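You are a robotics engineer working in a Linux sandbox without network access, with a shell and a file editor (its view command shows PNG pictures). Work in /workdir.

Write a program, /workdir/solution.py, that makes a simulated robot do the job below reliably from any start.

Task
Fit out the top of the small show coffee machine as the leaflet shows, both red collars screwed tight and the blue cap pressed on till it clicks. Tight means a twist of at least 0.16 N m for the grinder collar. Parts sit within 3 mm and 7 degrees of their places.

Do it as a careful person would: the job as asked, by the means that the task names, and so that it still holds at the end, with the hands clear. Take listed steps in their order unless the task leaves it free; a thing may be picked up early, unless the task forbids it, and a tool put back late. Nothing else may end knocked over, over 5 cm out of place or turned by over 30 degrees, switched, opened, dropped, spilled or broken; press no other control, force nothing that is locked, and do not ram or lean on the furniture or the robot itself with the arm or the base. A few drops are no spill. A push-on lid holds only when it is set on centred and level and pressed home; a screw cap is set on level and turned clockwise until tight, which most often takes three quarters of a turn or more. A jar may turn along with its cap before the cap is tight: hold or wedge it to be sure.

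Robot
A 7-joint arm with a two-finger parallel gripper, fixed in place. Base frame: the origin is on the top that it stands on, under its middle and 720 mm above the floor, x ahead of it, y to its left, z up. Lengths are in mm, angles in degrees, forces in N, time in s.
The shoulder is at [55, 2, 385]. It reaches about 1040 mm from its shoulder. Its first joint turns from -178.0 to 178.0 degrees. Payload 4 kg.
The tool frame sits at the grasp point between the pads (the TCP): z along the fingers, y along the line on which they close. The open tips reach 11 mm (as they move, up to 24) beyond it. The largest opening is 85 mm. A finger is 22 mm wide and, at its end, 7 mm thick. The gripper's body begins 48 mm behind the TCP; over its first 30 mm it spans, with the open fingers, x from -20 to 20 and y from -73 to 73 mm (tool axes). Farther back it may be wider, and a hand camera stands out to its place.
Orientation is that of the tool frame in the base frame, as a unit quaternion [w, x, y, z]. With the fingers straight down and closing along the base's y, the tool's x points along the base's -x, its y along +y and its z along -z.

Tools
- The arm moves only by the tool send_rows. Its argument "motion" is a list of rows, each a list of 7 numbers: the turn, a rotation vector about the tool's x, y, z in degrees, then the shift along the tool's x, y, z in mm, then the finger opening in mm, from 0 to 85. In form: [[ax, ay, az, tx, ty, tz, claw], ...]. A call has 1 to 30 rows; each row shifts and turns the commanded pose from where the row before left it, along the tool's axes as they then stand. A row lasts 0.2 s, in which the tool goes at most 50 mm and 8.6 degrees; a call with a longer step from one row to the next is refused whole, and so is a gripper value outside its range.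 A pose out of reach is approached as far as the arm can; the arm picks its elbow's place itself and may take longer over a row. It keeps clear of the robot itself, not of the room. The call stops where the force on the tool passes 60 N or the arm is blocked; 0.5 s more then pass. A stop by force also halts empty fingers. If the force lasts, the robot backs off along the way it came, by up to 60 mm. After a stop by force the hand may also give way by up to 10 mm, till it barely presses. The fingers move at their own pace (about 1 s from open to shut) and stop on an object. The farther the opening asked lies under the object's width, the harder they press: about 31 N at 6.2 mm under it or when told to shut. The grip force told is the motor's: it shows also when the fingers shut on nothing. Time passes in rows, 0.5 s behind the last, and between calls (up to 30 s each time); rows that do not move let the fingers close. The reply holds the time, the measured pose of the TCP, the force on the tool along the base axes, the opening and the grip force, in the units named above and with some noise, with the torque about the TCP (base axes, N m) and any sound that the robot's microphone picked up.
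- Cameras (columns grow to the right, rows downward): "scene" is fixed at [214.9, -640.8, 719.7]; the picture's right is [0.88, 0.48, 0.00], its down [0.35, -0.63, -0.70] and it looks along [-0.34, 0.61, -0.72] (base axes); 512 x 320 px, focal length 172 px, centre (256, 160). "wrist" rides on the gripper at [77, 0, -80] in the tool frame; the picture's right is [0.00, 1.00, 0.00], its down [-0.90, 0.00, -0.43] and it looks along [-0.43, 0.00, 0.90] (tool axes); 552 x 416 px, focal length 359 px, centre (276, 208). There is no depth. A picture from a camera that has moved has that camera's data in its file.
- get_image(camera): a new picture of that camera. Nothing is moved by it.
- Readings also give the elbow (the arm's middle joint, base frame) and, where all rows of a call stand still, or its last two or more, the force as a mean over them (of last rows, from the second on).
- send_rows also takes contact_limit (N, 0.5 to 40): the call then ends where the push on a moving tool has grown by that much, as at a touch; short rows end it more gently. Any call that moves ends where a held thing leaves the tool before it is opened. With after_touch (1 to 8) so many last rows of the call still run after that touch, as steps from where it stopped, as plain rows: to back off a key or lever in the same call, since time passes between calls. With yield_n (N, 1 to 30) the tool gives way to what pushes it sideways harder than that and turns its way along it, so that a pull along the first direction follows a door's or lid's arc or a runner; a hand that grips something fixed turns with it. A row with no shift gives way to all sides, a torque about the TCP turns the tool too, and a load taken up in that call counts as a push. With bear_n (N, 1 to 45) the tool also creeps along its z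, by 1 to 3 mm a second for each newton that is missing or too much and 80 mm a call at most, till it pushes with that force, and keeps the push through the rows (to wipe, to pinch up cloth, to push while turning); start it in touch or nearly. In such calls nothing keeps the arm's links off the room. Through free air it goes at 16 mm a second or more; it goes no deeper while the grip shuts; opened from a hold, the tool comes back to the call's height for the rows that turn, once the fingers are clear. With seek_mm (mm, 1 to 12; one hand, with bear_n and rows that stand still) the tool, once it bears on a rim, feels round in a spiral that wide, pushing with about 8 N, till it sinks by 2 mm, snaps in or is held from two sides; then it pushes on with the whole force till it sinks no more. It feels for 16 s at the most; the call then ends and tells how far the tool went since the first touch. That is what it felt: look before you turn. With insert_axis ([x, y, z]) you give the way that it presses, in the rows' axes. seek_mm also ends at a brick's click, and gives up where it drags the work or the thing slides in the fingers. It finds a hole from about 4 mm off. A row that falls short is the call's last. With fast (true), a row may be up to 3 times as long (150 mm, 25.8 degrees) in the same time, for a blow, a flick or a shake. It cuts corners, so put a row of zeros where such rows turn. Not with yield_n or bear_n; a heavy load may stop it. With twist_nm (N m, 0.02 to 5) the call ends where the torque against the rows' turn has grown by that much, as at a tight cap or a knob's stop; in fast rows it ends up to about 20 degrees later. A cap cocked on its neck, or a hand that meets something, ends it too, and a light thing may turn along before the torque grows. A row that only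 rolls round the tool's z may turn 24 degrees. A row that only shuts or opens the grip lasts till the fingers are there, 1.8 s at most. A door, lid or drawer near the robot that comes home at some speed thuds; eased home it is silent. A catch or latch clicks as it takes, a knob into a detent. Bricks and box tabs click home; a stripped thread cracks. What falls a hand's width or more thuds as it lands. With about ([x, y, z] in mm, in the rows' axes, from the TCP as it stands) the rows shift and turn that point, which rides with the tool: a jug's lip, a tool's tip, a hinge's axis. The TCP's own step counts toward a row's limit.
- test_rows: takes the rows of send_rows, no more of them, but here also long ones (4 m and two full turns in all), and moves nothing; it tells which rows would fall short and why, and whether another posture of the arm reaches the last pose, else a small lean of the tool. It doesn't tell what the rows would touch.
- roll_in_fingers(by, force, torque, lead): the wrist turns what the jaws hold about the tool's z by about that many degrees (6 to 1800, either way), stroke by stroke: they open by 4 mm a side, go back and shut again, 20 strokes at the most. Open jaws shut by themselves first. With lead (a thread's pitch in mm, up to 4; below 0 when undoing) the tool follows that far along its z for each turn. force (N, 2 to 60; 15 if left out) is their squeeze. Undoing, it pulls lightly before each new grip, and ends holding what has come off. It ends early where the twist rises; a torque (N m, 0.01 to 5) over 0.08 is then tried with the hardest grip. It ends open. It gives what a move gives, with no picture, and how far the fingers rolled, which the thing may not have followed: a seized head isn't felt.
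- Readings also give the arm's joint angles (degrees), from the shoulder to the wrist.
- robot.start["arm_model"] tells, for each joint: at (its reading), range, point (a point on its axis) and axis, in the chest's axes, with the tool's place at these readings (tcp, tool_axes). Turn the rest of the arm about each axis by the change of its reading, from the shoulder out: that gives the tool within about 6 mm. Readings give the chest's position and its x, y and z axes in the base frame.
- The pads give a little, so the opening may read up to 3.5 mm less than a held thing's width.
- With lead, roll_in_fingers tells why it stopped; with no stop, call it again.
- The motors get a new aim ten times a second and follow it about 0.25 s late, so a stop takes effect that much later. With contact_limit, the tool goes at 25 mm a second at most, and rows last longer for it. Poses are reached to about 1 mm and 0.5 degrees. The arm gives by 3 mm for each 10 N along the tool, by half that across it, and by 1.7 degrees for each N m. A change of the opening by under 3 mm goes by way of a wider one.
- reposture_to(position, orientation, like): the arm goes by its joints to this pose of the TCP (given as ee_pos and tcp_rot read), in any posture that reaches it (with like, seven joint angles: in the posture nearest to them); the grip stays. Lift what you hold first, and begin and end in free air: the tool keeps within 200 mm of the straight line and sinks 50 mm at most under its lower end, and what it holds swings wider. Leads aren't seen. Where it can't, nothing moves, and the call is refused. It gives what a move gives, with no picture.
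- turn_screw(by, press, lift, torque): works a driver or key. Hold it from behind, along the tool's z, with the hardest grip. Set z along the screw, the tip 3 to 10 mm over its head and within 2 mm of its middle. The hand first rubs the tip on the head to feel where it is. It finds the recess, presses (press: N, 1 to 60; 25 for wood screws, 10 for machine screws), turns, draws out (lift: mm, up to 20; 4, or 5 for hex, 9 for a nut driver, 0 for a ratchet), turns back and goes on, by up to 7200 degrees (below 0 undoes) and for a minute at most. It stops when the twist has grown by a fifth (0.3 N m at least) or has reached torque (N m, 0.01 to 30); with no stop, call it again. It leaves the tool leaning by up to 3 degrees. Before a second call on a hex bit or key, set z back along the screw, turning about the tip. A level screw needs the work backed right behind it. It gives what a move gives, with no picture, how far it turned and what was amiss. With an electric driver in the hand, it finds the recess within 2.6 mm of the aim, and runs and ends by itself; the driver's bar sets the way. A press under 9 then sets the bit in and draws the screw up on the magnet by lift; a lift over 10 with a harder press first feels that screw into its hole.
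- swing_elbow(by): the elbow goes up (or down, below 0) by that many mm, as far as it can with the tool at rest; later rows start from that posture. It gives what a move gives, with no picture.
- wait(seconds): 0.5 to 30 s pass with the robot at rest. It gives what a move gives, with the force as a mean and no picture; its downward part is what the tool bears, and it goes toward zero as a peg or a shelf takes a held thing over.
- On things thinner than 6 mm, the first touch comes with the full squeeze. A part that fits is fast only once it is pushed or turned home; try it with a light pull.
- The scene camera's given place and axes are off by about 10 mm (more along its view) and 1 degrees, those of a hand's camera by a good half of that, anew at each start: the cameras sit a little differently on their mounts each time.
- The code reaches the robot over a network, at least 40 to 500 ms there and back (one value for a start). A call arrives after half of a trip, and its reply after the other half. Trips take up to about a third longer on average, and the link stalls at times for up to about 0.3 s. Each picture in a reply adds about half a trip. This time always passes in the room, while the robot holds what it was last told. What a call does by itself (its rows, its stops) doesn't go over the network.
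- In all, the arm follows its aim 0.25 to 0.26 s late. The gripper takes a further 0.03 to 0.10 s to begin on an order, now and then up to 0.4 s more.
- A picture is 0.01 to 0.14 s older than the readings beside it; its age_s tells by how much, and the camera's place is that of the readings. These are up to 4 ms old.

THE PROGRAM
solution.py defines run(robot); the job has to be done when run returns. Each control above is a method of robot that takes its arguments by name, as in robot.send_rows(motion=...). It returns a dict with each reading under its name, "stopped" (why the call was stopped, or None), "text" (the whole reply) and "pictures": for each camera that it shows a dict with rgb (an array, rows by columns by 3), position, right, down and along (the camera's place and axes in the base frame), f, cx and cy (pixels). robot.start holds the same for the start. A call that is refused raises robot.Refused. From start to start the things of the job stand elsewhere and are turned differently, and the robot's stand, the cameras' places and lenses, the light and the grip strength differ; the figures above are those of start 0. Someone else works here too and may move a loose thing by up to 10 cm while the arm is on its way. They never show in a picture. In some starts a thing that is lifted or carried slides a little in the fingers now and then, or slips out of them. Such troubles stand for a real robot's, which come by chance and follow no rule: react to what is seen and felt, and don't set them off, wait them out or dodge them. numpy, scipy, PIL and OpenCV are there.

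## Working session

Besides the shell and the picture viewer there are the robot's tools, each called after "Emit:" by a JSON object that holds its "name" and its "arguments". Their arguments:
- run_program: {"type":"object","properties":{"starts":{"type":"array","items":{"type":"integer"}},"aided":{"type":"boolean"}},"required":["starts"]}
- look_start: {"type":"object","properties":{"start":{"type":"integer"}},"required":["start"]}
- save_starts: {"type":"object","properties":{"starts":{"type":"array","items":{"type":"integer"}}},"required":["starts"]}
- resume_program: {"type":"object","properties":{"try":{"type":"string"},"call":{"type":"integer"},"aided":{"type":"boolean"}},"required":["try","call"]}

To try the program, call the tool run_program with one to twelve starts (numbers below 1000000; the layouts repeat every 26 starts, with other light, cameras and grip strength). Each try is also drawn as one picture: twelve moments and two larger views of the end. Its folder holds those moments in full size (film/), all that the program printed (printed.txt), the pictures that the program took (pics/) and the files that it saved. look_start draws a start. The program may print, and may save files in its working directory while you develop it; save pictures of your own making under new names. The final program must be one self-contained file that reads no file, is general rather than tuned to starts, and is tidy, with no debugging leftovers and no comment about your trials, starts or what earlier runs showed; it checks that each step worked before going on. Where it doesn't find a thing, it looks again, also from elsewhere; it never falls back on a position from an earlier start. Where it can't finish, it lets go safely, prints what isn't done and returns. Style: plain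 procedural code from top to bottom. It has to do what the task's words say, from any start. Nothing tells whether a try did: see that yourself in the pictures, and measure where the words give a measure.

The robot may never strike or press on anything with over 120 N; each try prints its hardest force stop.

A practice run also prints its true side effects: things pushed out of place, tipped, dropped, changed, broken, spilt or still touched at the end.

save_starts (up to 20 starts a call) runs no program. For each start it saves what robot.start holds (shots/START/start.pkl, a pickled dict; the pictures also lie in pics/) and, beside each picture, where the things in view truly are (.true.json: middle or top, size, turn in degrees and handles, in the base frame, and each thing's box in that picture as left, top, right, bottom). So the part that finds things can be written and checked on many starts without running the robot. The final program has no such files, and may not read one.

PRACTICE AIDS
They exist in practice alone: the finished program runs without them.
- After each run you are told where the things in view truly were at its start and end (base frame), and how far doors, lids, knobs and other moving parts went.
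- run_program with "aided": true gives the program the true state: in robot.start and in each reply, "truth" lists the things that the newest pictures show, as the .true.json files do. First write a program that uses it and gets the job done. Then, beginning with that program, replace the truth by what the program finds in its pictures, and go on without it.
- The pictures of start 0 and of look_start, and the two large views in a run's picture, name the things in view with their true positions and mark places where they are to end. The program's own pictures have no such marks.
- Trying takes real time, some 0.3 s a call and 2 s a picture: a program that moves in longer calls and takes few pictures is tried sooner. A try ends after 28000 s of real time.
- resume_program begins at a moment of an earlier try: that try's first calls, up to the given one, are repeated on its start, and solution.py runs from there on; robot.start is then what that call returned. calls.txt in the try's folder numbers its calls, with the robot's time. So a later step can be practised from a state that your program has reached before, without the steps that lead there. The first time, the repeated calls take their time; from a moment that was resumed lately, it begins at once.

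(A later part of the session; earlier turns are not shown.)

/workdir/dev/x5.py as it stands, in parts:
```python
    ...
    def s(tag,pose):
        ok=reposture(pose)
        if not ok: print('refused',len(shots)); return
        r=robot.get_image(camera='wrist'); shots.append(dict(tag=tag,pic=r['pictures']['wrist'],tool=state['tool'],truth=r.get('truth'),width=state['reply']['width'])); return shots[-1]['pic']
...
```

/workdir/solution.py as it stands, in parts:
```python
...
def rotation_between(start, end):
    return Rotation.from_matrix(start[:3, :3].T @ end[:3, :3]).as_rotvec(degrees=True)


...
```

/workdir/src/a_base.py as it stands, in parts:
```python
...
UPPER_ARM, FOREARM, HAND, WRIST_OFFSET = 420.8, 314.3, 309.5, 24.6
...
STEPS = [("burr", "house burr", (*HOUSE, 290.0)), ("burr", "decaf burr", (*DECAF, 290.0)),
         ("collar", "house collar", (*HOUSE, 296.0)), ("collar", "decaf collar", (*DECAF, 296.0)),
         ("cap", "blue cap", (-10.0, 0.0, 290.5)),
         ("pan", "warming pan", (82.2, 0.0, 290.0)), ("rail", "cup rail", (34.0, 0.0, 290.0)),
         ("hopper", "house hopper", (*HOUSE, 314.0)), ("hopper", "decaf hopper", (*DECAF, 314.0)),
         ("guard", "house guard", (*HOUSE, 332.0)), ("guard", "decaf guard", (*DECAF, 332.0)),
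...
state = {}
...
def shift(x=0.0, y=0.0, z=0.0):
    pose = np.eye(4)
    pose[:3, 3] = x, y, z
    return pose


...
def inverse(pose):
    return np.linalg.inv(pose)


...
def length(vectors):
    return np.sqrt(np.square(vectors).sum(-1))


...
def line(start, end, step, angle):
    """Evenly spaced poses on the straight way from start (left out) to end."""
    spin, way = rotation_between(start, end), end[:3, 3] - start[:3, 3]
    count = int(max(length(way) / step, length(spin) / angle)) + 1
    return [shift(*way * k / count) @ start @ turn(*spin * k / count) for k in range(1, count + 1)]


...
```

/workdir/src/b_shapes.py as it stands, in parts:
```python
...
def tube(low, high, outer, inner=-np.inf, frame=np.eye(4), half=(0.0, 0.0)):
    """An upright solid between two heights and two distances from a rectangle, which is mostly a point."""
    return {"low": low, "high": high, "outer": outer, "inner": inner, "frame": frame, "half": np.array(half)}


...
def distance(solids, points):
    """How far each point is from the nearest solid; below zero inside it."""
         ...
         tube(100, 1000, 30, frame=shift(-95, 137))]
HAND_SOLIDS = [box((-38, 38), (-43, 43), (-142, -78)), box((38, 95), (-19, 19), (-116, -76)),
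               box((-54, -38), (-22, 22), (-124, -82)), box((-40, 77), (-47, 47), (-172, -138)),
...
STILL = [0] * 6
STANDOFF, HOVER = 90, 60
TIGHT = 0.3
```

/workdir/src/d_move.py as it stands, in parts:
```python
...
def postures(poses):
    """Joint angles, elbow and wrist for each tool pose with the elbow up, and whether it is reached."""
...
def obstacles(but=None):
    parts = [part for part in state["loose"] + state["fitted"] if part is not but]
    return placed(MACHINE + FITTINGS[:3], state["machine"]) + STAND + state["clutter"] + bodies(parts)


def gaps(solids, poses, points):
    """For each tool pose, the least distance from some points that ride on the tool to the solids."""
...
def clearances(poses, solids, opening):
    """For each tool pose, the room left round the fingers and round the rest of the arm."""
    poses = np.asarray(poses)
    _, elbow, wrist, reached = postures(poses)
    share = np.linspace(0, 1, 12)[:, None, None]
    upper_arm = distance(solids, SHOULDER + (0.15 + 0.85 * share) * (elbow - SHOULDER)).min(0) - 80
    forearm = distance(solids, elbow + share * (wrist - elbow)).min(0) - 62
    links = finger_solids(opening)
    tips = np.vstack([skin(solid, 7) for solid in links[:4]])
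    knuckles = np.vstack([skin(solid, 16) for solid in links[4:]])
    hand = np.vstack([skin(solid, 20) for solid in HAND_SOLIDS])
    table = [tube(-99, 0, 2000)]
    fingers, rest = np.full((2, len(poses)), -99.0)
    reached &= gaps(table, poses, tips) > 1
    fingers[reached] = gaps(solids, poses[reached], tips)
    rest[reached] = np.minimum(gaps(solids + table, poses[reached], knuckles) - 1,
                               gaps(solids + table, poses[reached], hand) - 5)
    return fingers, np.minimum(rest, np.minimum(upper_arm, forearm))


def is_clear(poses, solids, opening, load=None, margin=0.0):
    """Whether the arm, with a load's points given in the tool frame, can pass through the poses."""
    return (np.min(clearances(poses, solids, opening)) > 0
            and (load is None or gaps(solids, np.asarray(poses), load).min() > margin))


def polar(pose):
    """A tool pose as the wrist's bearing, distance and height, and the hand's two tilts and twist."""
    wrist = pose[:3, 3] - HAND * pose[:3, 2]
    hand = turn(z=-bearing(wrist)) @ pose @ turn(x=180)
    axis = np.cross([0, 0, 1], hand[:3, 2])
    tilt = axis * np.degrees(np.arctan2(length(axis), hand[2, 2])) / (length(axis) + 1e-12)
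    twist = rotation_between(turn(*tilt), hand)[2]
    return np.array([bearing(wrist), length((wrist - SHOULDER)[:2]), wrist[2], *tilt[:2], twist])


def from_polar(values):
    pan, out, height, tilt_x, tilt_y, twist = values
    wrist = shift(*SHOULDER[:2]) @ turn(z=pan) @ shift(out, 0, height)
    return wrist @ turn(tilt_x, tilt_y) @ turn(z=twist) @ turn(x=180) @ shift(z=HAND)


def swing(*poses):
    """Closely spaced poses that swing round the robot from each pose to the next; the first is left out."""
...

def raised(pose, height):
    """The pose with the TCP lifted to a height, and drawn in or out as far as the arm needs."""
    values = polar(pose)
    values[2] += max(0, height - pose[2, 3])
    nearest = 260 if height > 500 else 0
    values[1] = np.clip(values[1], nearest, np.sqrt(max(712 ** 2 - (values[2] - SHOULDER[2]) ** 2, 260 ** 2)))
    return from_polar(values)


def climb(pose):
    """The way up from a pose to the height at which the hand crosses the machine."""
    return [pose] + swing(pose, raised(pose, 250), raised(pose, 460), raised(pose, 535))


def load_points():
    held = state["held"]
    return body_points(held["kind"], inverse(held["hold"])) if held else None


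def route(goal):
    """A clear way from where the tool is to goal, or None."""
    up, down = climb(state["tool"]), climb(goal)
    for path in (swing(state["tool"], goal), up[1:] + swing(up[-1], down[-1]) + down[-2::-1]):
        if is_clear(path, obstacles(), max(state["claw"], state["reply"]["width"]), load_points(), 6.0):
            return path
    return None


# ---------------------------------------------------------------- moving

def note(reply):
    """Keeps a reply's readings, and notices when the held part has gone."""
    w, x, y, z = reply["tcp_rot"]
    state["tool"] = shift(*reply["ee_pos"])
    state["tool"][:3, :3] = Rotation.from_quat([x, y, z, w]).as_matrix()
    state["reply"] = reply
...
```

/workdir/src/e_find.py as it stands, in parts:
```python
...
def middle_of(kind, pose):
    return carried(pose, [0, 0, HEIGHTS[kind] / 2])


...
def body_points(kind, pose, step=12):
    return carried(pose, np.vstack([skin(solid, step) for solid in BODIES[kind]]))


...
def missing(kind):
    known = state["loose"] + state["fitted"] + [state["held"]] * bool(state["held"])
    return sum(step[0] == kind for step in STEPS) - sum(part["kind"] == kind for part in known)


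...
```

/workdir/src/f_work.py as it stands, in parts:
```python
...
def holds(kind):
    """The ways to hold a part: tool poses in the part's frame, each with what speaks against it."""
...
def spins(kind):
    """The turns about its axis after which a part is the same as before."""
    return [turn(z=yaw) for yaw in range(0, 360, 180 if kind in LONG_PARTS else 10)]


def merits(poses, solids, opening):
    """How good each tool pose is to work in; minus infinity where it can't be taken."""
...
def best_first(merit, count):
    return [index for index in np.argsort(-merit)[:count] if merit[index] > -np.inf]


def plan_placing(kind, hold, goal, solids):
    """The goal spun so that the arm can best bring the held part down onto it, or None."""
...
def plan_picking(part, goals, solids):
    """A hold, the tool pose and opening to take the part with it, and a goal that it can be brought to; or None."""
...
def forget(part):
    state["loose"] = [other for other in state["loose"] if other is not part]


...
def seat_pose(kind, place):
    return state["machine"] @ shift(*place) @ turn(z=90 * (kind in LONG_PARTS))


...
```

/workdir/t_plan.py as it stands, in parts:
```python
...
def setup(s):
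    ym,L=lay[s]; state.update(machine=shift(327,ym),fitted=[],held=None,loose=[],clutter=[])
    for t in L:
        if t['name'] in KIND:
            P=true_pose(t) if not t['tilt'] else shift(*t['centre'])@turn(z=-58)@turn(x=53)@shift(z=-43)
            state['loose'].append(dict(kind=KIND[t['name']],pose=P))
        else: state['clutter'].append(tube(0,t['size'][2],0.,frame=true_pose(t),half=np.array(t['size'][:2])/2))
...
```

```bash
cd /workdir && cat src/f_work.py; cat t_plan.py; cat ov.py data.py
```

```text
# ---------------------------------------------------------------- choosing grips

def holds(kind):
    """The ways to hold a part: tool poses in the part's frame, each with what speaks against it."""
    width, _, lowest, aim = GRIPS[kind]
    if kind == "hopper":
        spots = [(shift(0, side * 56.5, aim), 0) for side in (-1, 1)]
    elif kind == "rail":
        spots = [(shift(along, 0, aim) @ turn(x=roll), 0.1 * abs(along) + 0.25 * abs(roll))
                 for along in (-40, 0, 40) for roll in (-32, -24, -12, 0, 12, 24, 32)]
    else:
        spots = [(shift(along, 0, aim), 0.1 * abs(along)) for along in ((-30, 0, 30) if kind == "pan" else (0,))]
    ways = []
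    for lean in (0, -8, 8, -16, 16, -24, 24, -33, 33, -43, 43):
        depth = min(14, (aim - lowest - 11 * abs(np.sin(np.radians(lean)))) / np.cos(np.radians(lean)))
        grip = hand_pose((0, 0, 0), 0, lean) @ shift(z=depth - tip_reach(width))
        ways += [(spot @ grip, cost + 0.15 * abs(lean) + 0.003 * lean ** 2) for spot, cost in spots]
    return ways


def spins(kind):
    """The turns about its axis after which a part is the same as before."""
    return [turn(z=yaw) for yaw in range(0, 360, 180 if kind in LONG_PARTS else 10)]


def merits(poses, solids, opening):
    """How good each tool pose is to work in; minus infinity where it can't be taken."""
    fingers, rest = clearances(poses, solids, opening)
    joints = postures(poses)[0]
    slant = np.degrees(np.arccos(np.clip(-np.asarray(poses)[:, 2, 2], -1, 1)))
    strain = 0.02 * np.abs(joints[:, 6]) + 0.02 * np.abs(joints[:, 4]) + 0.2 * np.maximum(0, 45 - joints[:, 3])
    merit = 1.5 * np.minimum(fingers, 8) + 0.7 * np.minimum(rest, 20) - strain - 0.002 * slant ** 2
    return np.where(np.minimum(fingers, rest) > 0, merit, -np.inf)


def best_first(merit, count):
    return [index for index in np.argsort(-merit)[:count] if merit[index] > -np.inf]


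def plan_placing(kind, hold, goal, solids):
    """The goal spun so that the arm can best bring the held part down onto it, or None."""
    opening = min(85, GRIPS[kind][0] + 14)
    goals = [goal @ spin for spin in spins(kind)]
    for index in best_first(merits([pose @ hold for pose in goals], solids, opening), 8):
        if is_clear(climb(shift(z=HOVER) @ goals[index] @ hold), solids, opening, body_points(kind, inverse(hold)), 8):
            return goals[index]
    return None


def plan_picking(part, goals, solids):
    """A hold, the tool pose and opening to take the part with it, and a goal that it can be brought to; or None."""
    kind = part["kind"]
    ways = [(hold, part["pose"] @ spin @ hold, cost) for hold, cost in holds(kind) for spin in spins(kind)]
    snug = min(5, distance(solids, body_points(kind, part["pose"])).min() - 1)
    for opening in (GRIPS[kind][1], min(85, GRIPS[kind][0] + 7)):
        merit = merits([way[1] for way in ways], solids, opening) - [way[2] for way in ways]
        for index in best_first(merit, 40):
            hold, tool, _ = ways[index]
            back = tool @ shift(z=-STANDOFF)
            load = body_points(kind, inverse(hold))
            if (is_clear(line(tool, back, 10, 5), solids, opening, load, snug)
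                    and is_clear(climb(back), solids, opening, load, 8)):
                for goal in goals:
                    if plan_placing(kind, hold, goal, solids) is not None:
                        return hold, tool, opening, goal
    return None


# ---------------------------------------------------------------- picking up

def forget(part):
    state["loose"] = [other for other in state["loose"] if other is not part]


def look_round(place):
    """Looks afresh at the loose parts near a place on the table."""
    place = np.array([*place[:2], 0.0])
    views = look_at(place, 480, -30) + look_at(place, 480, 30)
    for part in state["loose"]:
        if judge(part["kind"], part["pose"], views)[1] > 0.8 and not confirmed(part["kind"], part["pose"], views):
            forget(part)
    if views:
        search(views, level_grid(place, (260, 260), 2.0))


def find(kind):
    """The loose parts of a kind; looks where a part was lost, then all over, if any part is missing."""
    if state["lost_at"] is not None:
        look_round(state["lost_at"])
        state["lost_at"] = None
    if not any(part["kind"] == kind for part in state["loose"]):
        survey()
    parts = [part for part in state["loose"] if part["kind"] == kind]
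    if not parts:
        raise RuntimeError(f"no loose {kind} was found")
    return parts


def check_place(part, views):
    """Measures a part anew; gives up on it where it is no longer there."""
    seen = confirmed(part["kind"], part["pose"], views)
    if not seen or judge(part["kind"], seen["pose"], views[-1:])[0] < 0.6 * PASS_MARKS[part["kind"]]:
        forget(part)
        state["lost_at"] = part["pose"][:3, 3]
        raise RuntimeError(f"the {part['kind']} is no longer where it was")
    part["pose"] = seen["pose"]


def pick(part, goals):
    """Takes a part up from where it lies, and tells which of the goals the grip is good for."""
    kind = part["kind"]
    views = look_at(middle_of(kind, part["pose"]), 400)
    check_place(part, views)
    plan = plan_picking(part, goals, obstacles(part))
    if not plan:
        raise RuntimeError(f"there is no room to grip the {kind}")
    hold, tool, state["claw"], goal = plan
    grip = inverse(part["pose"]) @ tool
    go_to(tool @ shift(z=-STANDOFF))
    views = views if kind in LONG_PARTS else []
    for back in (STANDOFF, 35):
        move(part["pose"] @ grip @ shift(z=-back), 10, contact_limit=8)
        views.append(take_view())
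        check_place(part, views)
    tool = part["pose"] @ grip
    settle(tool @ shift(z=-28))
    if not move(tool, 5, contact_limit=8) and length(state["tool"][:3, 3] - tool[:3, 3]) > 3:
        raise RuntimeError(f"the fingers met something beside the {kind}")
    settle(tool, 0.5)
    width = set_fingers(0)
    if abs(width - GRIPS[kind][0]) > min(4, 0.7 * GRIPS[kind][0]):
        set_fingers(plan[2])
        raise RuntimeError(f"the fingers missed the {kind}")
    x, _, z = (inverse(tool) @ state["tool"])[:3, 3]
    hold = hold @ shift(x, 0, z) @ turn(y=rotation_between(tool, state["tool"])[1])
    forget(part)
    state["held"] = {"kind": kind, "hold": hold, "width": width, "home": part["pose"]}
    check_hold()
    move(tool @ shift(z=-STANDOFF), 10)
    return goal


def check_hold():
    """Measures how the part sits in the fingers."""
    held = state["held"]
    view = take_view()
    return fit_pose(held["kind"], state["tool"] @ inverse(held["hold"]), [view], np.array([4, 0.3, 4, 0.3, 4, 0.3]), state["tool"] @ shift(z=12))


# ---------------------------------------------------------------- putting down

def lower(target, force):
    """Goes down toward a little under target until something is felt; tells how far above it the tool ends."""
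    move(shift(z=target[2, 3] - 2 - state["tool"][2, 3]) @ state["tool"], 1.5, contact_limit=force)
    return state["tool"][2, 3] - target[2, 3]


def press(force, rows=8, **options):
    down = (-state["tool"][2, :3]).tolist()
    return send([STILL] * rows, bear_n=force, insert_axis=down, **options)


def bring_over(goal):
    """Carries the held part to just above goal; gives the tool pose that puts it there."""
    held = state["held"]
    goal = plan_placing(held["kind"], held["hold"], goal, obstacles())
    if goal is None:
        raise RuntimeError(f"there is no room to put the {held['kind']} down")
    go_to(shift(z=HOVER) @ goal @ held["hold"])
    check_hold()
    return goal @ held["hold"]


def release():
    held, state["held"] = state["held"], None
    set_fingers(min(85, held["width"] + 14))
    move(state["tool"] @ shift(z=-25), 8)
    move(shift(z=50) @ state["tool"])


def seat(goal):
    """Feels the held part into its seat, trying all round the aim where it lands on a rim."""
    kind = state["held"]["kind"]
    entry, enough = SEATING[kind]
    target = bring_over(goal)
    move(shift(z=entry + 12) @ target, 10, contact_limit=6)
    tries = [(0, 0)] + [(far, angle) for far in (1.2, 2.4, 3.6) for angle in np.arange(0, 360, 72 / far)]
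    for far, angle in tries:
        aim = shift(*(turn(z=angle) @ shift(far))[:2, 3]) @ target
        settle(shift(z=entry + 2.5) @ aim)
        if lower(aim, 6) < enough:
            return
        move(shift(z=aim[2, 3] + entry + 4 - state["tool"][2, 3]) @ state["tool"], 5)
    raise RuntimeError(f"the {kind} did not go into its seat")


def hand_over(pose, opening, height):
    """Brings the empty hand, fingers straight down, to a height over a fitted part."""
    poses = [hand_pose(pose[:3, 3] + [0, 0, height], heading) for heading in range(-180, 180, 10)]
    tool = poses[np.argmax(merits([shift(z=40) @ pose for pose in poses], obstacles(), opening))]
    state["claw"] = opening
    go_to(shift(z=40) @ tool)
    settle(shift(z=25) @ tool)
    move(tool, 5, contact_limit=6)
    return tool


def tighten(goal):
    """Screws a collar down until the wrist feels it is tight."""
    settle(hand_over(goal, 74, 18 + tip_reach(58)))
    for _ in range(6):
        reply = note(state["robot"].roll_in_fingers(by=1800, force=30, torque=TIGHT, lead=2))
        if reply["stopped"]:
            break
    set_fingers(0)
    for _ in range(25):
        if send([[0, 0, 1, 0, 0, 0]] + [STILL] * 3)["wrist_torque"][2] > TIGHT:
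            break
    set_fingers(74)
    move(shift(z=75) @ state["tool"], 10)


def press_home(goal):
    """Presses the cap with the shut fingertips until it clicks."""
    hand_over(goal, 0, HEIGHTS["cap"] + tip_reach(0))
    for force in (20, 30, 42):
        press(force)
        if "snap" in state["sounds"] or "click" in state["sounds"]:
            break
    move(shift(z=60) @ state["tool"], 10)
    set_fingers(60)


def sits_right(kind, goal, views):
    pose = fit_pose(kind, goal, views, np.array([2, 2, 4, 3, 3, kind in LONG_PARTS]), reaches=(3.0, 2.0, 1.5))
    off = length(middle_of(kind, pose) - middle_of(kind, goal))
    return judge(kind, pose, views)[0] > 0.3 and off < 3 and length(rotation_between(goal, pose)) < 6


def seat_pose(kind, place):
    return state["machine"] @ shift(*place) @ turn(z=90 * (kind in LONG_PARTS))


def fit(kind, place):
    goal = seat_pose(kind, place)
    part = min(find(kind), key=lambda part: np.sign(place[1]) * -part["pose"][1, 3])
    pick(part, [goal])
    state["sounds"] = ""
    seat(goal)
    release()
    state["fitted"].append({"kind": kind, "pose": goal})
    if kind == "collar":
        tighten(goal)
    if kind == "cap":
        press_home(goal)
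    sits_right(kind, goal, [take_view()])


def run(robot):
    state.update(robot=robot, claw=85, sounds="", mount_error=np.eye(4), held=None, lost_at=None,
                 loose=[], fitted=[], clutter=[])
    note(robot.start)
    find_machine()
    survey()
    for kind, name, place in STEPS:
        for _ in range(3):
            try:
                fit(kind, place)
                break
            except RuntimeError as trouble:
                print(f"{name}: {trouble}")
                if state["held"]:
                    return
                move(state["tool"] @ shift(z=-40))
        else:
            return
    look_at(carried(state["machine"], [-20, 0, 330]), 380)
from ov import *
lay=pickle.load(open('layouts.pkl','rb'))
def setup(s):
    ym,L=lay[s]; state.update(machine=shift(327,ym),fitted=[],held=None,loose=[],clutter=[])
    for t in L:
        if t['name'] in KIND:
            P=true_pose(t) if not t['tilt'] else shift(*t['centre'])@turn(z=-58)@turn(x=53)@shift(z=-43)
            state['loose'].append(dict(kind=KIND[t['name']],pose=P))
        else: state['clutter'].append(tube(0,t['size'][2],0.,frame=true_pose(t),half=np.array(t['size'][:2])/2))
def one(s):
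    setup(s); o=[]; t0=time.time()
    for kind,name,place in STEPS:
        goal=seat_pose(kind,place); part=min([p for p in state['loose'] if p['kind']==kind],key=lambda part: np.sign(place[1]) * -part["pose"][1, 3])
        p=plan_picking(part,[goal],obstacles(part))
        if not p: o.append(f'**{name} {part["pose"][:2,3].astype(int)}')
        else:
            sl=np.degrees(np.arccos(-p[0][2,2])); c=np.ravel(clearances([p[1]],obstacles(part),p[2]))
            if sl>20 or c[1]<10 or c[0]<5: o.append(f'{name} {sl:.0f}deg {c.astype(int)}')
        forget(part); state['fitted'].append(dict(kind=kind,pose=goal))
    return f'{s} y{lay[s][0]} {time.time()-t0:.0f}s '+'; '.join(o)
if __name__=='__main__':
    from multiprocessing import Pool
    print('\n'.join(Pool(2).map(one,eval(sys.argv[1]))))
import pickle,glob,sys,time
exec(''.join(open(f).read() for f in sorted(glob.glob('/workdir/src/*.py'))))
from data import *; from sheet import sheet
np.set_printoptions(precision=2,suppress=True,linewidth=200)
def true_pose(t): return shift(t['centre'][0],t['centre'][1],t['foot_top_z'][0])@turn(z=t['yaw'])
def overlay(v,pts,c,half,size=400,gamma=1):
    u=pixels(v,np.array(c,float)); h=half*v['lens'][0,0]/carried(inverse(camera(v)),c)[2]; sc=size/2/h
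    im=cv2.warpAffine((255*(v['rgb']/255.)**gamma).astype('uint8'),np.array([[1/sc,0,u[0]-h],[0,1/sc,u[1]-h]]),(size,size),flags=cv2.INTER_CUBIC|cv2.WARP_INVERSE_MAP)
    for q in (pixels(v,pts)-u+h)*sc:
        if np.abs(q).max()<5000: cv2.circle(im,(int(round(q[0])),int(round(q[1]))),1,(0,255,0),-1)
    return im
state['white']=np.array([200.,195,185]); cv2.setNumThreads(1)
import pickle,glob,json,numpy as np
KIND={'ring burr':'burr','grinder collar':'collar','tablet chute cap':'cap','cup warming pan':'pan','cup rail':'rail','empty bean hopper':'hopper','finger guard':'guard','house lid':'black lid','decaf lid':'orange lid'}
def survey(s): return pickle.load(open(f'runs/{"008" if s<9 else "013" if s<18 else "014"}_start{s}/shots.pkl','rb'))
def layout(s):
    T={}
    for x in survey(s):
        for t in x['truth'] or []: T[(t['name'],tuple(t['centre']))]=t
    for t in json.load(open(f'shots/{s}/pics/000_scene.true.json'))['things']: T[(t['name'],tuple(t['centre']))]=t
    return list(T.values())
if __name__=='__main__':
    cal=pickle.load(open('cal.pkl','rb')); out={}
    for s in range(26):
        L=layout(s); ym=round(cal[s][1][1,3]/50)*50; out[s]=(ym,L)
        near=[]
        for t in L:
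            if t['name'] in KIND:
                x,y=t['centre'][0]-327,t['centre'][1]-ym; d=np.hypot(max(x-158,-160-x,0),max(abs(y)-145,0))
                if d<60+(30 if 'hopper' in t['name'] or 'pan' in t['name'] else 0): near.append((KIND[t['name']],int(x),int(y),int(d)))
        print(s,ym,sum(t['name'] in KIND for t in L),near,[(t['name'][:6],*map(int,t['centre'][:2]),int(t['yaw'])) for t in L if t['name'] not in KIND])
    print([t for t in L if t['name'] not in KIND])
    pickle.dump(out,open('layouts.pkl','wb'))
```

View /workdir/start0/pics/000_scene.png

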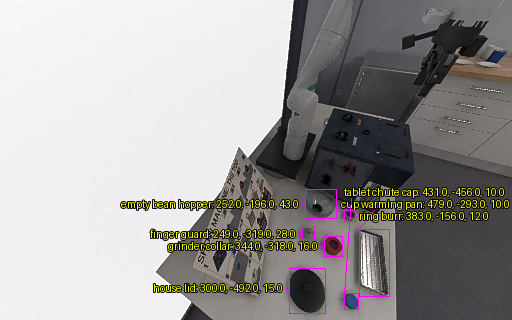

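```bash
cd /workdir && cat > t_diag.py <<'E'
from t_plan import *
def diag(s,names):
    setup(s); o=[]
    for kind,name,place in STEPS:
        goal=seat_pose(kind,place); part=min([p for p in state['loose'] if p['kind']==kind],key=lambda part: np.sign(place[1]) * -part["pose"][1, 3])
        solids=obstacles(part)
        if kind in names and not plan_picking(part,[goal],solids):
            ways = [(hold, part["pose"] @ spin @ hold, cost) for hold, cost in holds(kind) for spin in spins(kind)]
            opening=min(85,GRIPS[kind][0]+7)
            P=np.array([w[1] for w in ways])
            f,r=clearances(P,solids,opening); merit=merits(P,solids,opening)-[w[2] for w in ways]
            snug = min(5, distance(solids, body_points(kind, part["pose"])).min() - 1)
            cnt=[0,0,0,0]
            for i in best_first(merit,400):
                hold,tool,_=ways[i]; back = tool @ shift(z=-STANDOFF); load = body_points(kind, inverse(hold))
                a=is_clear(line(tool, back, 10, 5), solids, opening, load, snug); b=is_clear(climb(back), solids, opening, load, 8); c=plan_placing(kind, hold, goal, solids) is not None
                cnt=np.add(cnt,[1,a,b,c])
            i=np.argmax(np.minimum(f,r))
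            o.append(f'{s} {name} {(inverse(state["machine"])@part["pose"])[:2,3].astype(int)} snug {snug:.0f} reached {postures(P)[3].sum()} f>0 {(f>0).sum()} r>0 {(r>0).sum()} ok/line/climb/place {cnt} best {f[i]:.0f},{r[i]:.0f} z {P[i][:3,2]}')
        forget(part); state['fitted'].append(dict(kind=kind,pose=goal))
    return '\n'.join(o)
if __name__=='__main__':
    from multiprocessing import Pool
    print('\n'.join(Pool(2).starmap(diag,[(s,list(SHAPES)) for s in eval(sys.argv[1])])))
E
export OMP_NUM_THREADS=1 OPENBLAS_NUM_THREADS=1; time python3 t_diag.py "[3,5,6,9,10,11,12,13,14,16,20,23,24]"
```

```text
3 house burr [-182 -130] snug 1 reached 49 f>0 2 r>0 1 ok/line/climb/place [0, 0, 0, 0] best -8,-10 z [ 0.39  0.56 -0.73]
3 decaf guard [161 197] snug 5 reached 331 f>0 331 r>0 0 ok/line/climb/place [0, 0, 0, 0] best 28,-1 z [ 0.27 -0.06 -0.96]
5 house burr [  54 -173] snug 4 reached 280 f>0 73 r>0 9 ok/line/climb/place [8 8 0 0] best 7,5 z [-0.2   0.65 -0.73]
5 decaf guard [202 130] snug 5 reached 336 f>0 336 r>0 0 ok/line/climb/place [0, 0, 0, 0] best 19,-13 z [ 0.14 -0.24 -0.96]
6 house burr [190  55] snug 5 reached 329 f>0 115 r>0 61 ok/line/climb/place [51 41  0 21] best 19,15 z [-0.54  0.01 -0.84]
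9 house collar [ 191 -144] snug 4 reached 325 f>0 136 r>0 98 ok/line/climb/place [63 49  0 28] best 26,28 z [-0.27  0.05 -0.96]
9 cup rail [187 108] snug 5 reached 374 f>0 374 r>0 197 ok/line/climb/place [197 135   0 152] best 12,26 z [-0.53 -0.02 -0.85]
10 house burr [ 178 -144] snug 1 reached 319 f>0 85 r>0 80 ok/line/climb/place [38 29  0 22] best 15,16 z [-0.64  0.23 -0.73]
11 house burr [185  38] snug 5 reached 325 f>0 69 r>0 62 ok/line/climb/place [37 25  0 14] best 14,24 z [-0.54  0.03 -0.84]
12 house collar [-156 -204] snug 5 reached 47 f>0 47 r>0 6 ok/line/climb/place [6 5 0 0] best 19,12 z [-0.38  0.39 -0.84]
12 blue cap [182 -77] snug 4 reached 317 f>0 46 r>0 49 ok/line/climb/place [23 18  0  9] best 12,19 z [-0.54  0.03 -0.84]
13 decaf hopper [-258  263] snug 5 reached 229 f>0 199 r>0 0 ok/line/climb/place [0, 0, 0, 0] best 40,-17 z [ 0.09  0.2  -0.98]
14 house burr [179   5] snug 1 reached 315 f>0 29 r>0 50 ok/line/climb/place [18 12  0  5] best 11,15 z [-0.68  0.01 -0.73]
16 blue cap [-118 -170] snug 3 reached 68 f>0 17 r>0 4 ok/line/climb/place [2 1 1 0] best 4,3 z [ 0.09  0.4  -0.91]
20 cup rail [-115  182] snug 5 reached 246 f>0 246 r>0 2 ok/line/climb/place [2 2 0 1] best 11,1 z [ 0.54 -0.45 -0.71]
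23 cup rail [ 23 180] snug 5 reached 294 f>0 274 r>0 13 ok/line/climb/place [13 11  0  7] best 13,8 z [-0.5  -0.5  -0.71]
24 house guard [  20 -175] snug 4 reached 157 f>0 117 r>0 22 ok/line/climb/place [22 22 13  0] best 15,35 z [-0.02  0.68 -0.73]
real	0m53.770s
user	1m34.335s
sys	0m1.021s
```

```bash
cd /workdir && df -h . | tail -1; du -sh runs; ls runs/014_start20 runs/014_start20/pics | head -30; head -12 runs/014_start20/calls.txt; cat dev/x5.py | head -50; cat runs/014_start20/pics/$(ls runs/014_start20/pics | grep json | sed -n 4p) | head -c 700
```

```text
/dev/vda        252G  2.1G   80G   3% /
656M	runs
runs/014_start20:
calls.txt
film
film.png
pics
printed.txt
shots.pkl
solution.py

runs/014_start20/pics:
000_scene.json
000_scene.png
000_wrist.json
000_wrist.png
003_wrist.json
003_wrist.png
006_wrist.json
006_wrist.png
008_wrist.json
008_wrist.png
011_wrist.json
011_wrist.png
013_wrist.json
013_wrist.png
016_wrist.json
016_wrist.png
018_wrist.json
018_wrist.png
021_wrist.json
021_wrist.png
1 8.8 s reposture_to
2 9.2 s get_image
3 15.8 s reposture_to
4 16.3 s get_image
5 18.9 s reposture_to
6 19.4 s get_image
7 25.6 s reposture_to
8 26.1 s get_image
9 28.2 s reposture_to
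10 28.6 s get_image
11 33.9 s reposture_to
12 34.3 s get_image
import pickle
def run(robot):
    state.update(robot=robot,claw=85); note(robot.start); shots=[]
    def s(tag,pose):
        ok=reposture(pose)
        if not ok: print('refused',len(shots)); return
        r=robot.get_image(camera='wrist'); shots.append(dict(tag=tag,pic=r['pictures']['wrist'],tool=state['tool'],truth=r.get('truth'),width=state['reply']['width'])); return shots[-1]['pic']
    p=s('first',viewpoint((300,30,TOP),400,0,10))
    rgb=p['rgb'].astype('f4'); o=rgb[...,0]-rgb[...,2]; o=cv2.morphologyEx(o,cv2.MORPH_TOPHAT,np.ones((9,9)))*(cv2.morphologyEx(rgb[...,0],cv2.MORPH_OPEN,np.ones((9,9)))<110)*(cv2.blur(rgb[...,0],(61,61))<120)
    v,u=np.unravel_index(cv2.blur(o,(41,9)).argmax(),o.shape)
    d=p['along']+p['right']*(u-p['cx'])/p['f']+p['down']*(v-p['cy'])/p['f']; c=p['position']+d*(TOP-p['position'][2])/d[2]-[0,71,0]
    if not(200<c[0]<380 and abs(c[1])<250): c=np.array([290,30,TOP]); print('no labels')
    for off,dist,head,lean in (((0,0),270,-110,0),((0,0),220,-70,15),((-50,0),200,0,-10),((0,0),190,0,8),((0,0),220,70,5),((0,0),270,110,0)):
        s('cal',viewpoint(c+[*off,0],dist,head,lean))
    ym=c[1]
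    for x,y,lean in ((130,ym+270,15),(170,600,20),(400,600,25),(380,ym+270,20),(560,ym+110,25),(560,ym-110,25),(380,ym-270,20),(440,-480,25),(220,-500,20),(190,min(-230,ym-250),0)):
        s('survey',viewpoint((x,y,0),520,bearing((x,y)),lean))
    pickle.dump(shots,open('shots.pkl','wb'))
{"position": [248.3, -55.4, 533.6], "right": [-0.9399, 0.3413, -0.0033], "down": [0.3067, 0.8491, 0.4301], "along": [0.1495, 0.4032, -0.9027], "f": 358.7, "cx": 276.0, "cy": 208.0, "age_s": 0.019}
```

```bash
cd /workdir && export OMP_NUM_THREADS=1 OPENBLAS_NUM_THREADS=1; cat > /tmp/a.py <<'E'
import sys; sys.path.insert(0,'/workdir')
from t_plan import *
setup(6)
kind='burr'; part=min([p for p in state['loose'] if p['kind']==kind],key=lambda p:p['pose'][1,3]); solids=obstacles(part)
ways = [(hold, part["pose"] @ spin @ hold, cost) for hold, cost in holds(kind) for spin in spins(kind)]
P=np.array([w[1] for w in ways]); t=time.time(); m=merits(P,solids,47)-[w[2] for w in ways]; print(len(P),time.time()-t,len(solids))
tool=P[np.argmax(m)]; path=climb(tool@shift(z=-90)); J=postures(path)[0]; f,r=clearances(path,solids,47)
for p,j,a,b in zip(path,J,f,r): print(p[:3,3],j.round(),a.round(),b.round())
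t=time.time(); clearances(path[:1],solids,47); print(time.time()-t)
E
python3 /tmp/a.py; python3 -c "
import pickle; s=pickle.load(open('/workdir/shots/0/start.pkl','rb')); print([j['range'] for j in s['arm_model']['joints']] if 'joints' in s['arm_model'] else s['arm_model']); print(list(s))"
```

```text
396 0.08744430541992188 43
[557.41  89.49 116.21] [  6.  61.   0.  67. -11.  74. -22.] 40.0 35.0
[557.41  89.49 149.66] [  6.  58.   0.  66. -11.  78. -23.] 40.0 35.0
[557.41  89.49 183.1 ] [  6.  55.   0.  65. -11.  81. -24.] 40.0 35.0
[557.41  89.49 216.55] [  6.  53.   0.  64. -11.  85. -24.] 40.0 35.0
[557.41  89.49 250.  ] [  6.  51.   0.  62. -11.  89. -25.] 40.0 35.0
[557.27  89.48 280.  ] [  6.  49.   0.  59. -11.  93. -26.] 40.0 35.0
[557.14  89.47 310.  ] [  6.  48.   0.  56. -11.  97. -27.] 40.0 35.0
[557.01  89.46 340.  ] [  6.  47.   0.  53. -11. 102. -28.] 40.0 35.0
[556.88  89.45 370.  ] [  6.  46.   0.  49. -11. 107. -29.] 40.0 35.0
[556.74  89.44 400.  ] [  6.  46.   0.  44. -12. 112. -30.] 40.0 35.0
[556.61  89.43 430.  ] [  6.  46.   0.  37. -12. 118. -31.] -99.0 -99.0
[556.48  89.42 460.  ] [  6.  47.   0.  29. -13. 124. -33.] -99.0 -99.0
[539.79  88.22 485.  ] [  6.  45.   0.  30. -13. 126. -33.] -99.0 -99.0
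[523.1   87.01 510.  ] [  7.  42.   0.  30. -14. 128. -34.] -99.0 -99.0
[506.41  85.81 535.  ] [  7.  40.   0.  29. -15. 131. -35.] -99.0 -99.0
0.009331941604614258
{'at': [-114.08, -27.69, -71.43, 86.75, -26.72, 101.39, -140.79], 'range': [[-175.0, 175.0], [-126.0, 126.0], [-175.0, 175.0], [2.0, 145.0], [-175.0, 175.0], [-117.0, 117.0], [-175.0, 175.0]], 'point': [[60.0, 0.0, -128.3], [55.1, 2.2, 0.0], [89.2, 94.0, 186.3], [133.1, 187.3, 369.8], [295.5, 62.3, 408.2], [376.1, -3.1, 429.2], [376.3, -3.0, 261.7]], 'axis': [[0.0, 0.0, 1.0], [0.913, -0.408, 0.0], [-0.1896, -0.4242, -0.8855], [0.6332, 0.6365, -0.4404], [-0.76, 0.6191, -0.1978], [0.6316, 0.7753, 0.0003], [-0.0004, 0.0, 1.0]], 'slides': [False, False, False, False, False, False, False], 'tcp': [376.3, -3.0, 119.7], 'tool_axes': [[-1.0, -0.0007, -0.0004], [-0.0007, 1.0, 0.0], [0.0004, 0.0, -1.0]]}
['stopped', 'text', 'time_s', 'ee_pos', 'tcp_rot', 'ft_force', 'wrist_torque', 'width', 'grip_force', 'joint angles', 'elbow', 'chest position', 'chest axes', 'pictures', 'arm_model']
```

```bash
cd /workdir && python3 - <<'E'
import re
s=open('src/d_move.py').read()
a=s.index('def is_clear'); b=s.index('def polar')
s=s[:a]+'''def room(poses, solids, opening, load=None):
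    """For each tool pose, the least room left round the arm and round a load, given as points in the tool frame."""
    least = np.minimum(*clearances(poses, solids, opening))
    return least if load is None else np.minimum(least, gaps(solids + TABLE_TOP, np.asarray(poses), load))


'''+s[b:]
s=s.replace('''    table = [tube(-99, 0, 2000)]\n''','').replace('gaps(table,','gaps(TABLE_TOP,').replace('solids + table','solids + TABLE_TOP')
a=s.index('def raised'); b=s.index('def load_points')
s=s[:a]+'''def climb(pose, *setting):
    """A clear way from pose up to where the upright hand can cross the machine, or None."""
    path = [pose]
    for _ in range(25):
        here = polar(path[-1])
        rest = swing(path[-1], from_polar([here[0], np.clip(here[1], 300, 480), CROSSING + HAND, 0, 0, here[5]]))
        if room(rest, *setting).min() > 20:
            return path + rest
        upright = -here[3:5] / max(length(here[3:5]), 6)
        steps = np.array([(np.degrees(side / here[1]), out, up, *upright * straighten, 0)
                          for side in (0, -15, 15) for out in (0, -20, 20) for up in (30, 8) for straighten in (0, 3, 6)])
        poses = [from_polar(here + step) for step in steps]
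        left = room(poses, *setting)
        best = np.argmax(np.minimum(left, 25) + np.abs(steps) @ [-0.1, -0.02, 0.2, 0.1, 0.1, 0])
        if left[best] < 2:
            return None
        path += swing(path[-1], poses[best])
    return None


'''+s[b:]
a=s.index('def route'); b=s.index('# ---------------------------------------------------------------- moving')
s=s[:a]+'''def route(goal):
    """A clear way from where the tool is to goal, no higher than it needs to be; or None."""
    setting = obstacles(), max(state["claw"], state["reply"]["width"]), load_points()
    margin = np.clip(room([state["tool"], goal], *setting).min() - 3, 1, 20)
    if room(swing(state["tool"], goal), *setting).min() > margin:
        return swing(state["tool"], goal)
    up, down = climb(state["tool"], *setting), climb(goal, *setting)
    for height in (250, 350, 440, 1000) if up and down else ():
        rise, fall = ([way[0]] + [pose for pose in way[1:] if pose[2, 3] < height] for way in (up, down))
        across = swing(rise[-1], fall[-1])
        if room(across, *setting).min() > (25 if height < CROSSING else 5):
            return rise[1:] + across + fall[-2::-1]
    return None


'''+s[b:]
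open('src/d_move.py','w').write(s)
s=open('src/b_shapes.py').read()
s=s.replace('STANDOFF, HOVER = 90, 60','STANDOFF, HOVER, CROSSING = 90, 60, 535').replace('HAND_SOLIDS = ','TABLE_TOP = [tube(-99, 0, 2000)]\nHAND_SOLIDS = ')
open('src/b_shapes.py','w').write(s)
s=open('src/f_work.py').read()
s=s.replace('if is_clear(climb(shift(z=HOVER) @ goals[index] @ hold), solids, opening, body_points(kind, inverse(hold)), 8):','if climb(shift(z=HOVER) @ goals[index] @ hold, solids, opening, body_points(kind, inverse(hold))):')
s=s.replace('''            if (is_clear(line(tool, back, 10, 5), solids, opening, load, snug)
                    and is_clear(climb(back), solids, opening, load, 8)):''','''            way = np.array(line(tool, back, 10, 5))
            if room(way, solids, opening).min() > 0 and gaps(solids, way, load).min() > snug and climb(back, solids, opening, load):''')
open('src/f_work.py','w').write(s)
s=open('t_diag.py').read()
s=s.replace('a=is_clear(line(tool, back, 10, 5), solids, opening, load, snug); b=is_clear(climb(back), solids, opening, load, 8)','way=np.array(line(tool,back,10,5)); a=room(way, solids, opening).min() > 0 and gaps(solids, way, load).min() > snug; b=bool(climb(back, solids, opening, load))').replace('merit,400','merit,30')
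open('t_diag.py','w').write(s)
E
export OMP_NUM_THREADS=1 OPENBLAS_NUM_THREADS=1; time python3 t_diag.py "[3,5,6,9,10,11,12,13,14,16,20,23,24]" | grep .
```

```text
3 house burr [-182 -130] snug 1 reached 49 f>0 2 r>0 1 ok/line/climb/place [0, 0, 0, 0] best -8,-10 z [ 0.39  0.56 -0.73]
3 decaf guard [161 197] snug 5 reached 331 f>0 331 r>0 0 ok/line/climb/place [0, 0, 0, 0] best 28,-1 z [ 0.27 -0.06 -0.96]
5 decaf guard [202 130] snug 5 reached 336 f>0 336 r>0 0 ok/line/climb/place [0, 0, 0, 0] best 19,-13 z [ 0.14 -0.24 -0.96]
13 decaf hopper [-258  263] snug 5 reached 229 f>0 199 r>0 0 ok/line/climb/place [0, 0, 0, 0] best 40,-17 z [ 0.09  0.2  -0.98]
real	0m12.056s
user	0m20.018s
sys	0m0.996s
```

```bash
cd /workdir && cat > dev/wrap.py <<'E'


# ================= development logging
import pickle, time, traceback, inspect
np.set_printoptions(precision=1, suppress=True, linewidth=220)
LOG = []; VIEWS = []; CALLS = [0]; CPU0 = time.process_time()
def log(*a): LOG.append(f"[{CALLS[0]} {state['reply']['time_s']:.0f}s] " + ' '.join(str(x) for x in a))
class Proxy:
    def __init__(s, r): s.r = r; s.start = r.start; s.Refused = r.Refused
    def __getattr__(s, n):
        def f(**k):
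            try: r = getattr(s.r, n)(**k)
            except s.Refused as e:
                log('REFUSED', n, str(e)[:150]); raise
            CALLS[0] += 1
            if n != 'get_image':
                o = {a: b for a, b in k.items() if a not in ('motion', 'position', 'orientation', 'like', 'insert_axis')}
                who = '/'.join(fr.function for fr in inspect.stack(0)[1:9][::-1] if fr.function not in ('g', 'send', 'follow', '<genexpr>', 'run', '<module>', '<listcomp>'))[-45:]
                LOG.append(f"   .{CALLS[0]} {r['time_s']:.0f}s {who} {n[:4]}{len(k.get('motion', []))} {o or ''} p{np.array(r['ee_pos'])} F{np.array(r['ft_force'])} tz{r['wrist_torque'][2]} w{r['width']} q{np.array(r['joint angles']).round().astype(int)} {r.get('heard') or ''} {r['stopped'] or ''}")
                if r['stopped'] and 'contact_limit' not in k and n != 'roll_in_fingers' or 'leant' in r['text']: LOG.append('!!TEXT ' + repr(r['text'][:300]) + repr(r['text'][-300:]))
            else: state['truth'] = r.get('truth')
            return r
        return f
def near_truth(p, far=70):
    T = [t for t in state.get('truth') or [] if length(np.array(t['centre']) - p) < far]
    return [(t['name'], t['centre'], t.get('tilt'), t.get('yaw')) for t in sorted(T, key=lambda t: length(np.array(t['centre']) - p))[:2]]
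def wrap(name, after):
    f = globals()[name]
    def g(*a, **k):
        r = f(*a, **k); after(r, *a, **k); return r
    globals()[name] = g
def _view(v):
    VIEWS.append(dict(call=CALLS[0], who=[fr.function for fr in inspect.stack(0)[2:9] if fr.function != 'g'], mount=v['mount'], lens=v['lens'], tool=v['tool'], width=v['width'], truth=state.get('truth'),
                      held=state['held'] and dict(state['held']), fitted=list(state['fitted']), png=cv2.imencode('.png', v['rgb'].astype('uint8'))[1]))
wrap('take_view', _view)
wrap('find_machine', lambda r: log('machine', state['machine'][:3, 3], rotation_between(np.eye(4), state['machine']).round(2).tolist()))
wrap('survey', lambda r: log('survey', [(p['kind'], *p['pose'][:2, 3].round().astype(int).tolist(), round(float(p['mark']), 2)) for p in state['loose']], 'missing', [k for k in PASS_MARKS if missing(k)], 'clutter', [(c['frame'][:2, 3].round().tolist(), c['half'].round().tolist()) for c in state['clutter'][::2]]))
wrap('check_place', lambda r, part, *a: log('place', part['kind'], middle_of(part['kind'], part['pose']), near_truth(middle_of(part['kind'], part['pose']))[:1]))
wrap('plan_picking', lambda r, part, *a: log('plan', part['kind'], r and (r[1][:3, 2].round(2).tolist(), r[2], np.ravel(clearances([r[1]], obstacles(part), r[2])))))
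_run = run
def run(robot):
    try: _run(Proxy(robot))
    except Exception: print(traceback.format_exc()[-900:])
    finally:
        log('cpu', time.process_time() - CPU0)
        open('log.txt', 'w').write('\n'.join(LOG) + '\n')
        pickle.dump(dict(views=VIEWS, state={k: v for k, v in state.items() if k not in ('robot', 'reply', 'views')}), open('views.pkl', 'wb'))
_print = print
def print(*a): log('PRINT', *a); _print(f'[{CALLS[0]}]', *a)
E
cat > dev/w1.py <<'E'
def _hold(r):
    h = state['held']; P = state['tool'] @ inverse(h['hold'])
    log('hold', h['kind'], 'w', h['width'], 'assumed', middle_of(h['kind'], P), 'seen', middle_of(h['kind'], r), 'tilt', np.degrees(np.arccos([P[2, 2], r[2, 2]])), near_truth(middle_of(h['kind'], P))[:1])
wrap('check_hold', _hold)
wrap('sits_right', lambda r, kind, goal, *a: log('SITS', kind, r, middle_of(kind, goal), near_truth(middle_of(kind, goal), 25)))
E
cat > mk.sh <<'E'
#!/bin/sh
cd /workdir; cat src/*.py dev/wrap.py "$@" > solution.py; python3 -m py_compile solution.py
E
chmod +x mk.sh; ./mk.sh dev/w1.py
```

```text
(no output)
```

Emit:
{"name": "run_program", "arguments": {"starts": [0], "aided": true}}

```text
start 0: the program ran to its end; ended at 993 s after 559 calls; force stops 0; side effects: none; picture: runs/015_start0/film.png
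truly, at the start (base frame, mm): cup warming pan middle [479.0, -293.0, 10.0], turned 97.0 degrees; cup rail middle [480.0, 398.0, 29.0], turned 89.0 degrees; ring burr middle [383.0, -156.0, 12.0], turned 101.0 degrees; empty bean hopper middle [252.0, -196.0, 43.0], turned 77.0 degrees; finger guard middle [249.0, -319.0, 28.0], turned -158.0 degrees; house lid middle [300.0, -492.0, 15.0], turned -81.0 degrees; finger guard middle [316.0, 381.0, 28.0], turned 139.0 degrees; tablet chute cap middle [431.0, -456.0, 10.0], turned 115.0 degrees; grinder collar middle [344.0, -318.0, 16.0], turned 100.0 degrees
truly, at the end (base frame, mm): cup warming pan middle [410.0, 51.0, 300.0], turned -90.0 degrees; cup rail middle [361.0, 50.0, 319.0], turned 90.0 degrees; empty bean hopper middle [237.0, -22.0, 357.0], turned 107.0 degrees; finger guard middle [237.0, -21.0, 360.0], turned -98.0 degrees; house lid middle [238.0, -22.0, 408.0], turned -21.0 degrees; empty bean hopper middle [238.0, 122.0, 357.0], turned 116.0 degrees; decaf lid middle [237.0, 122.0, 408.0], turned -43.0 degrees; tablet chute cap middle [317.0, 50.0, 300.0], turned -175.0 degrees; grinder collar middle [237.0, -22.0, 312.0], turned 141.0 degrees
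```

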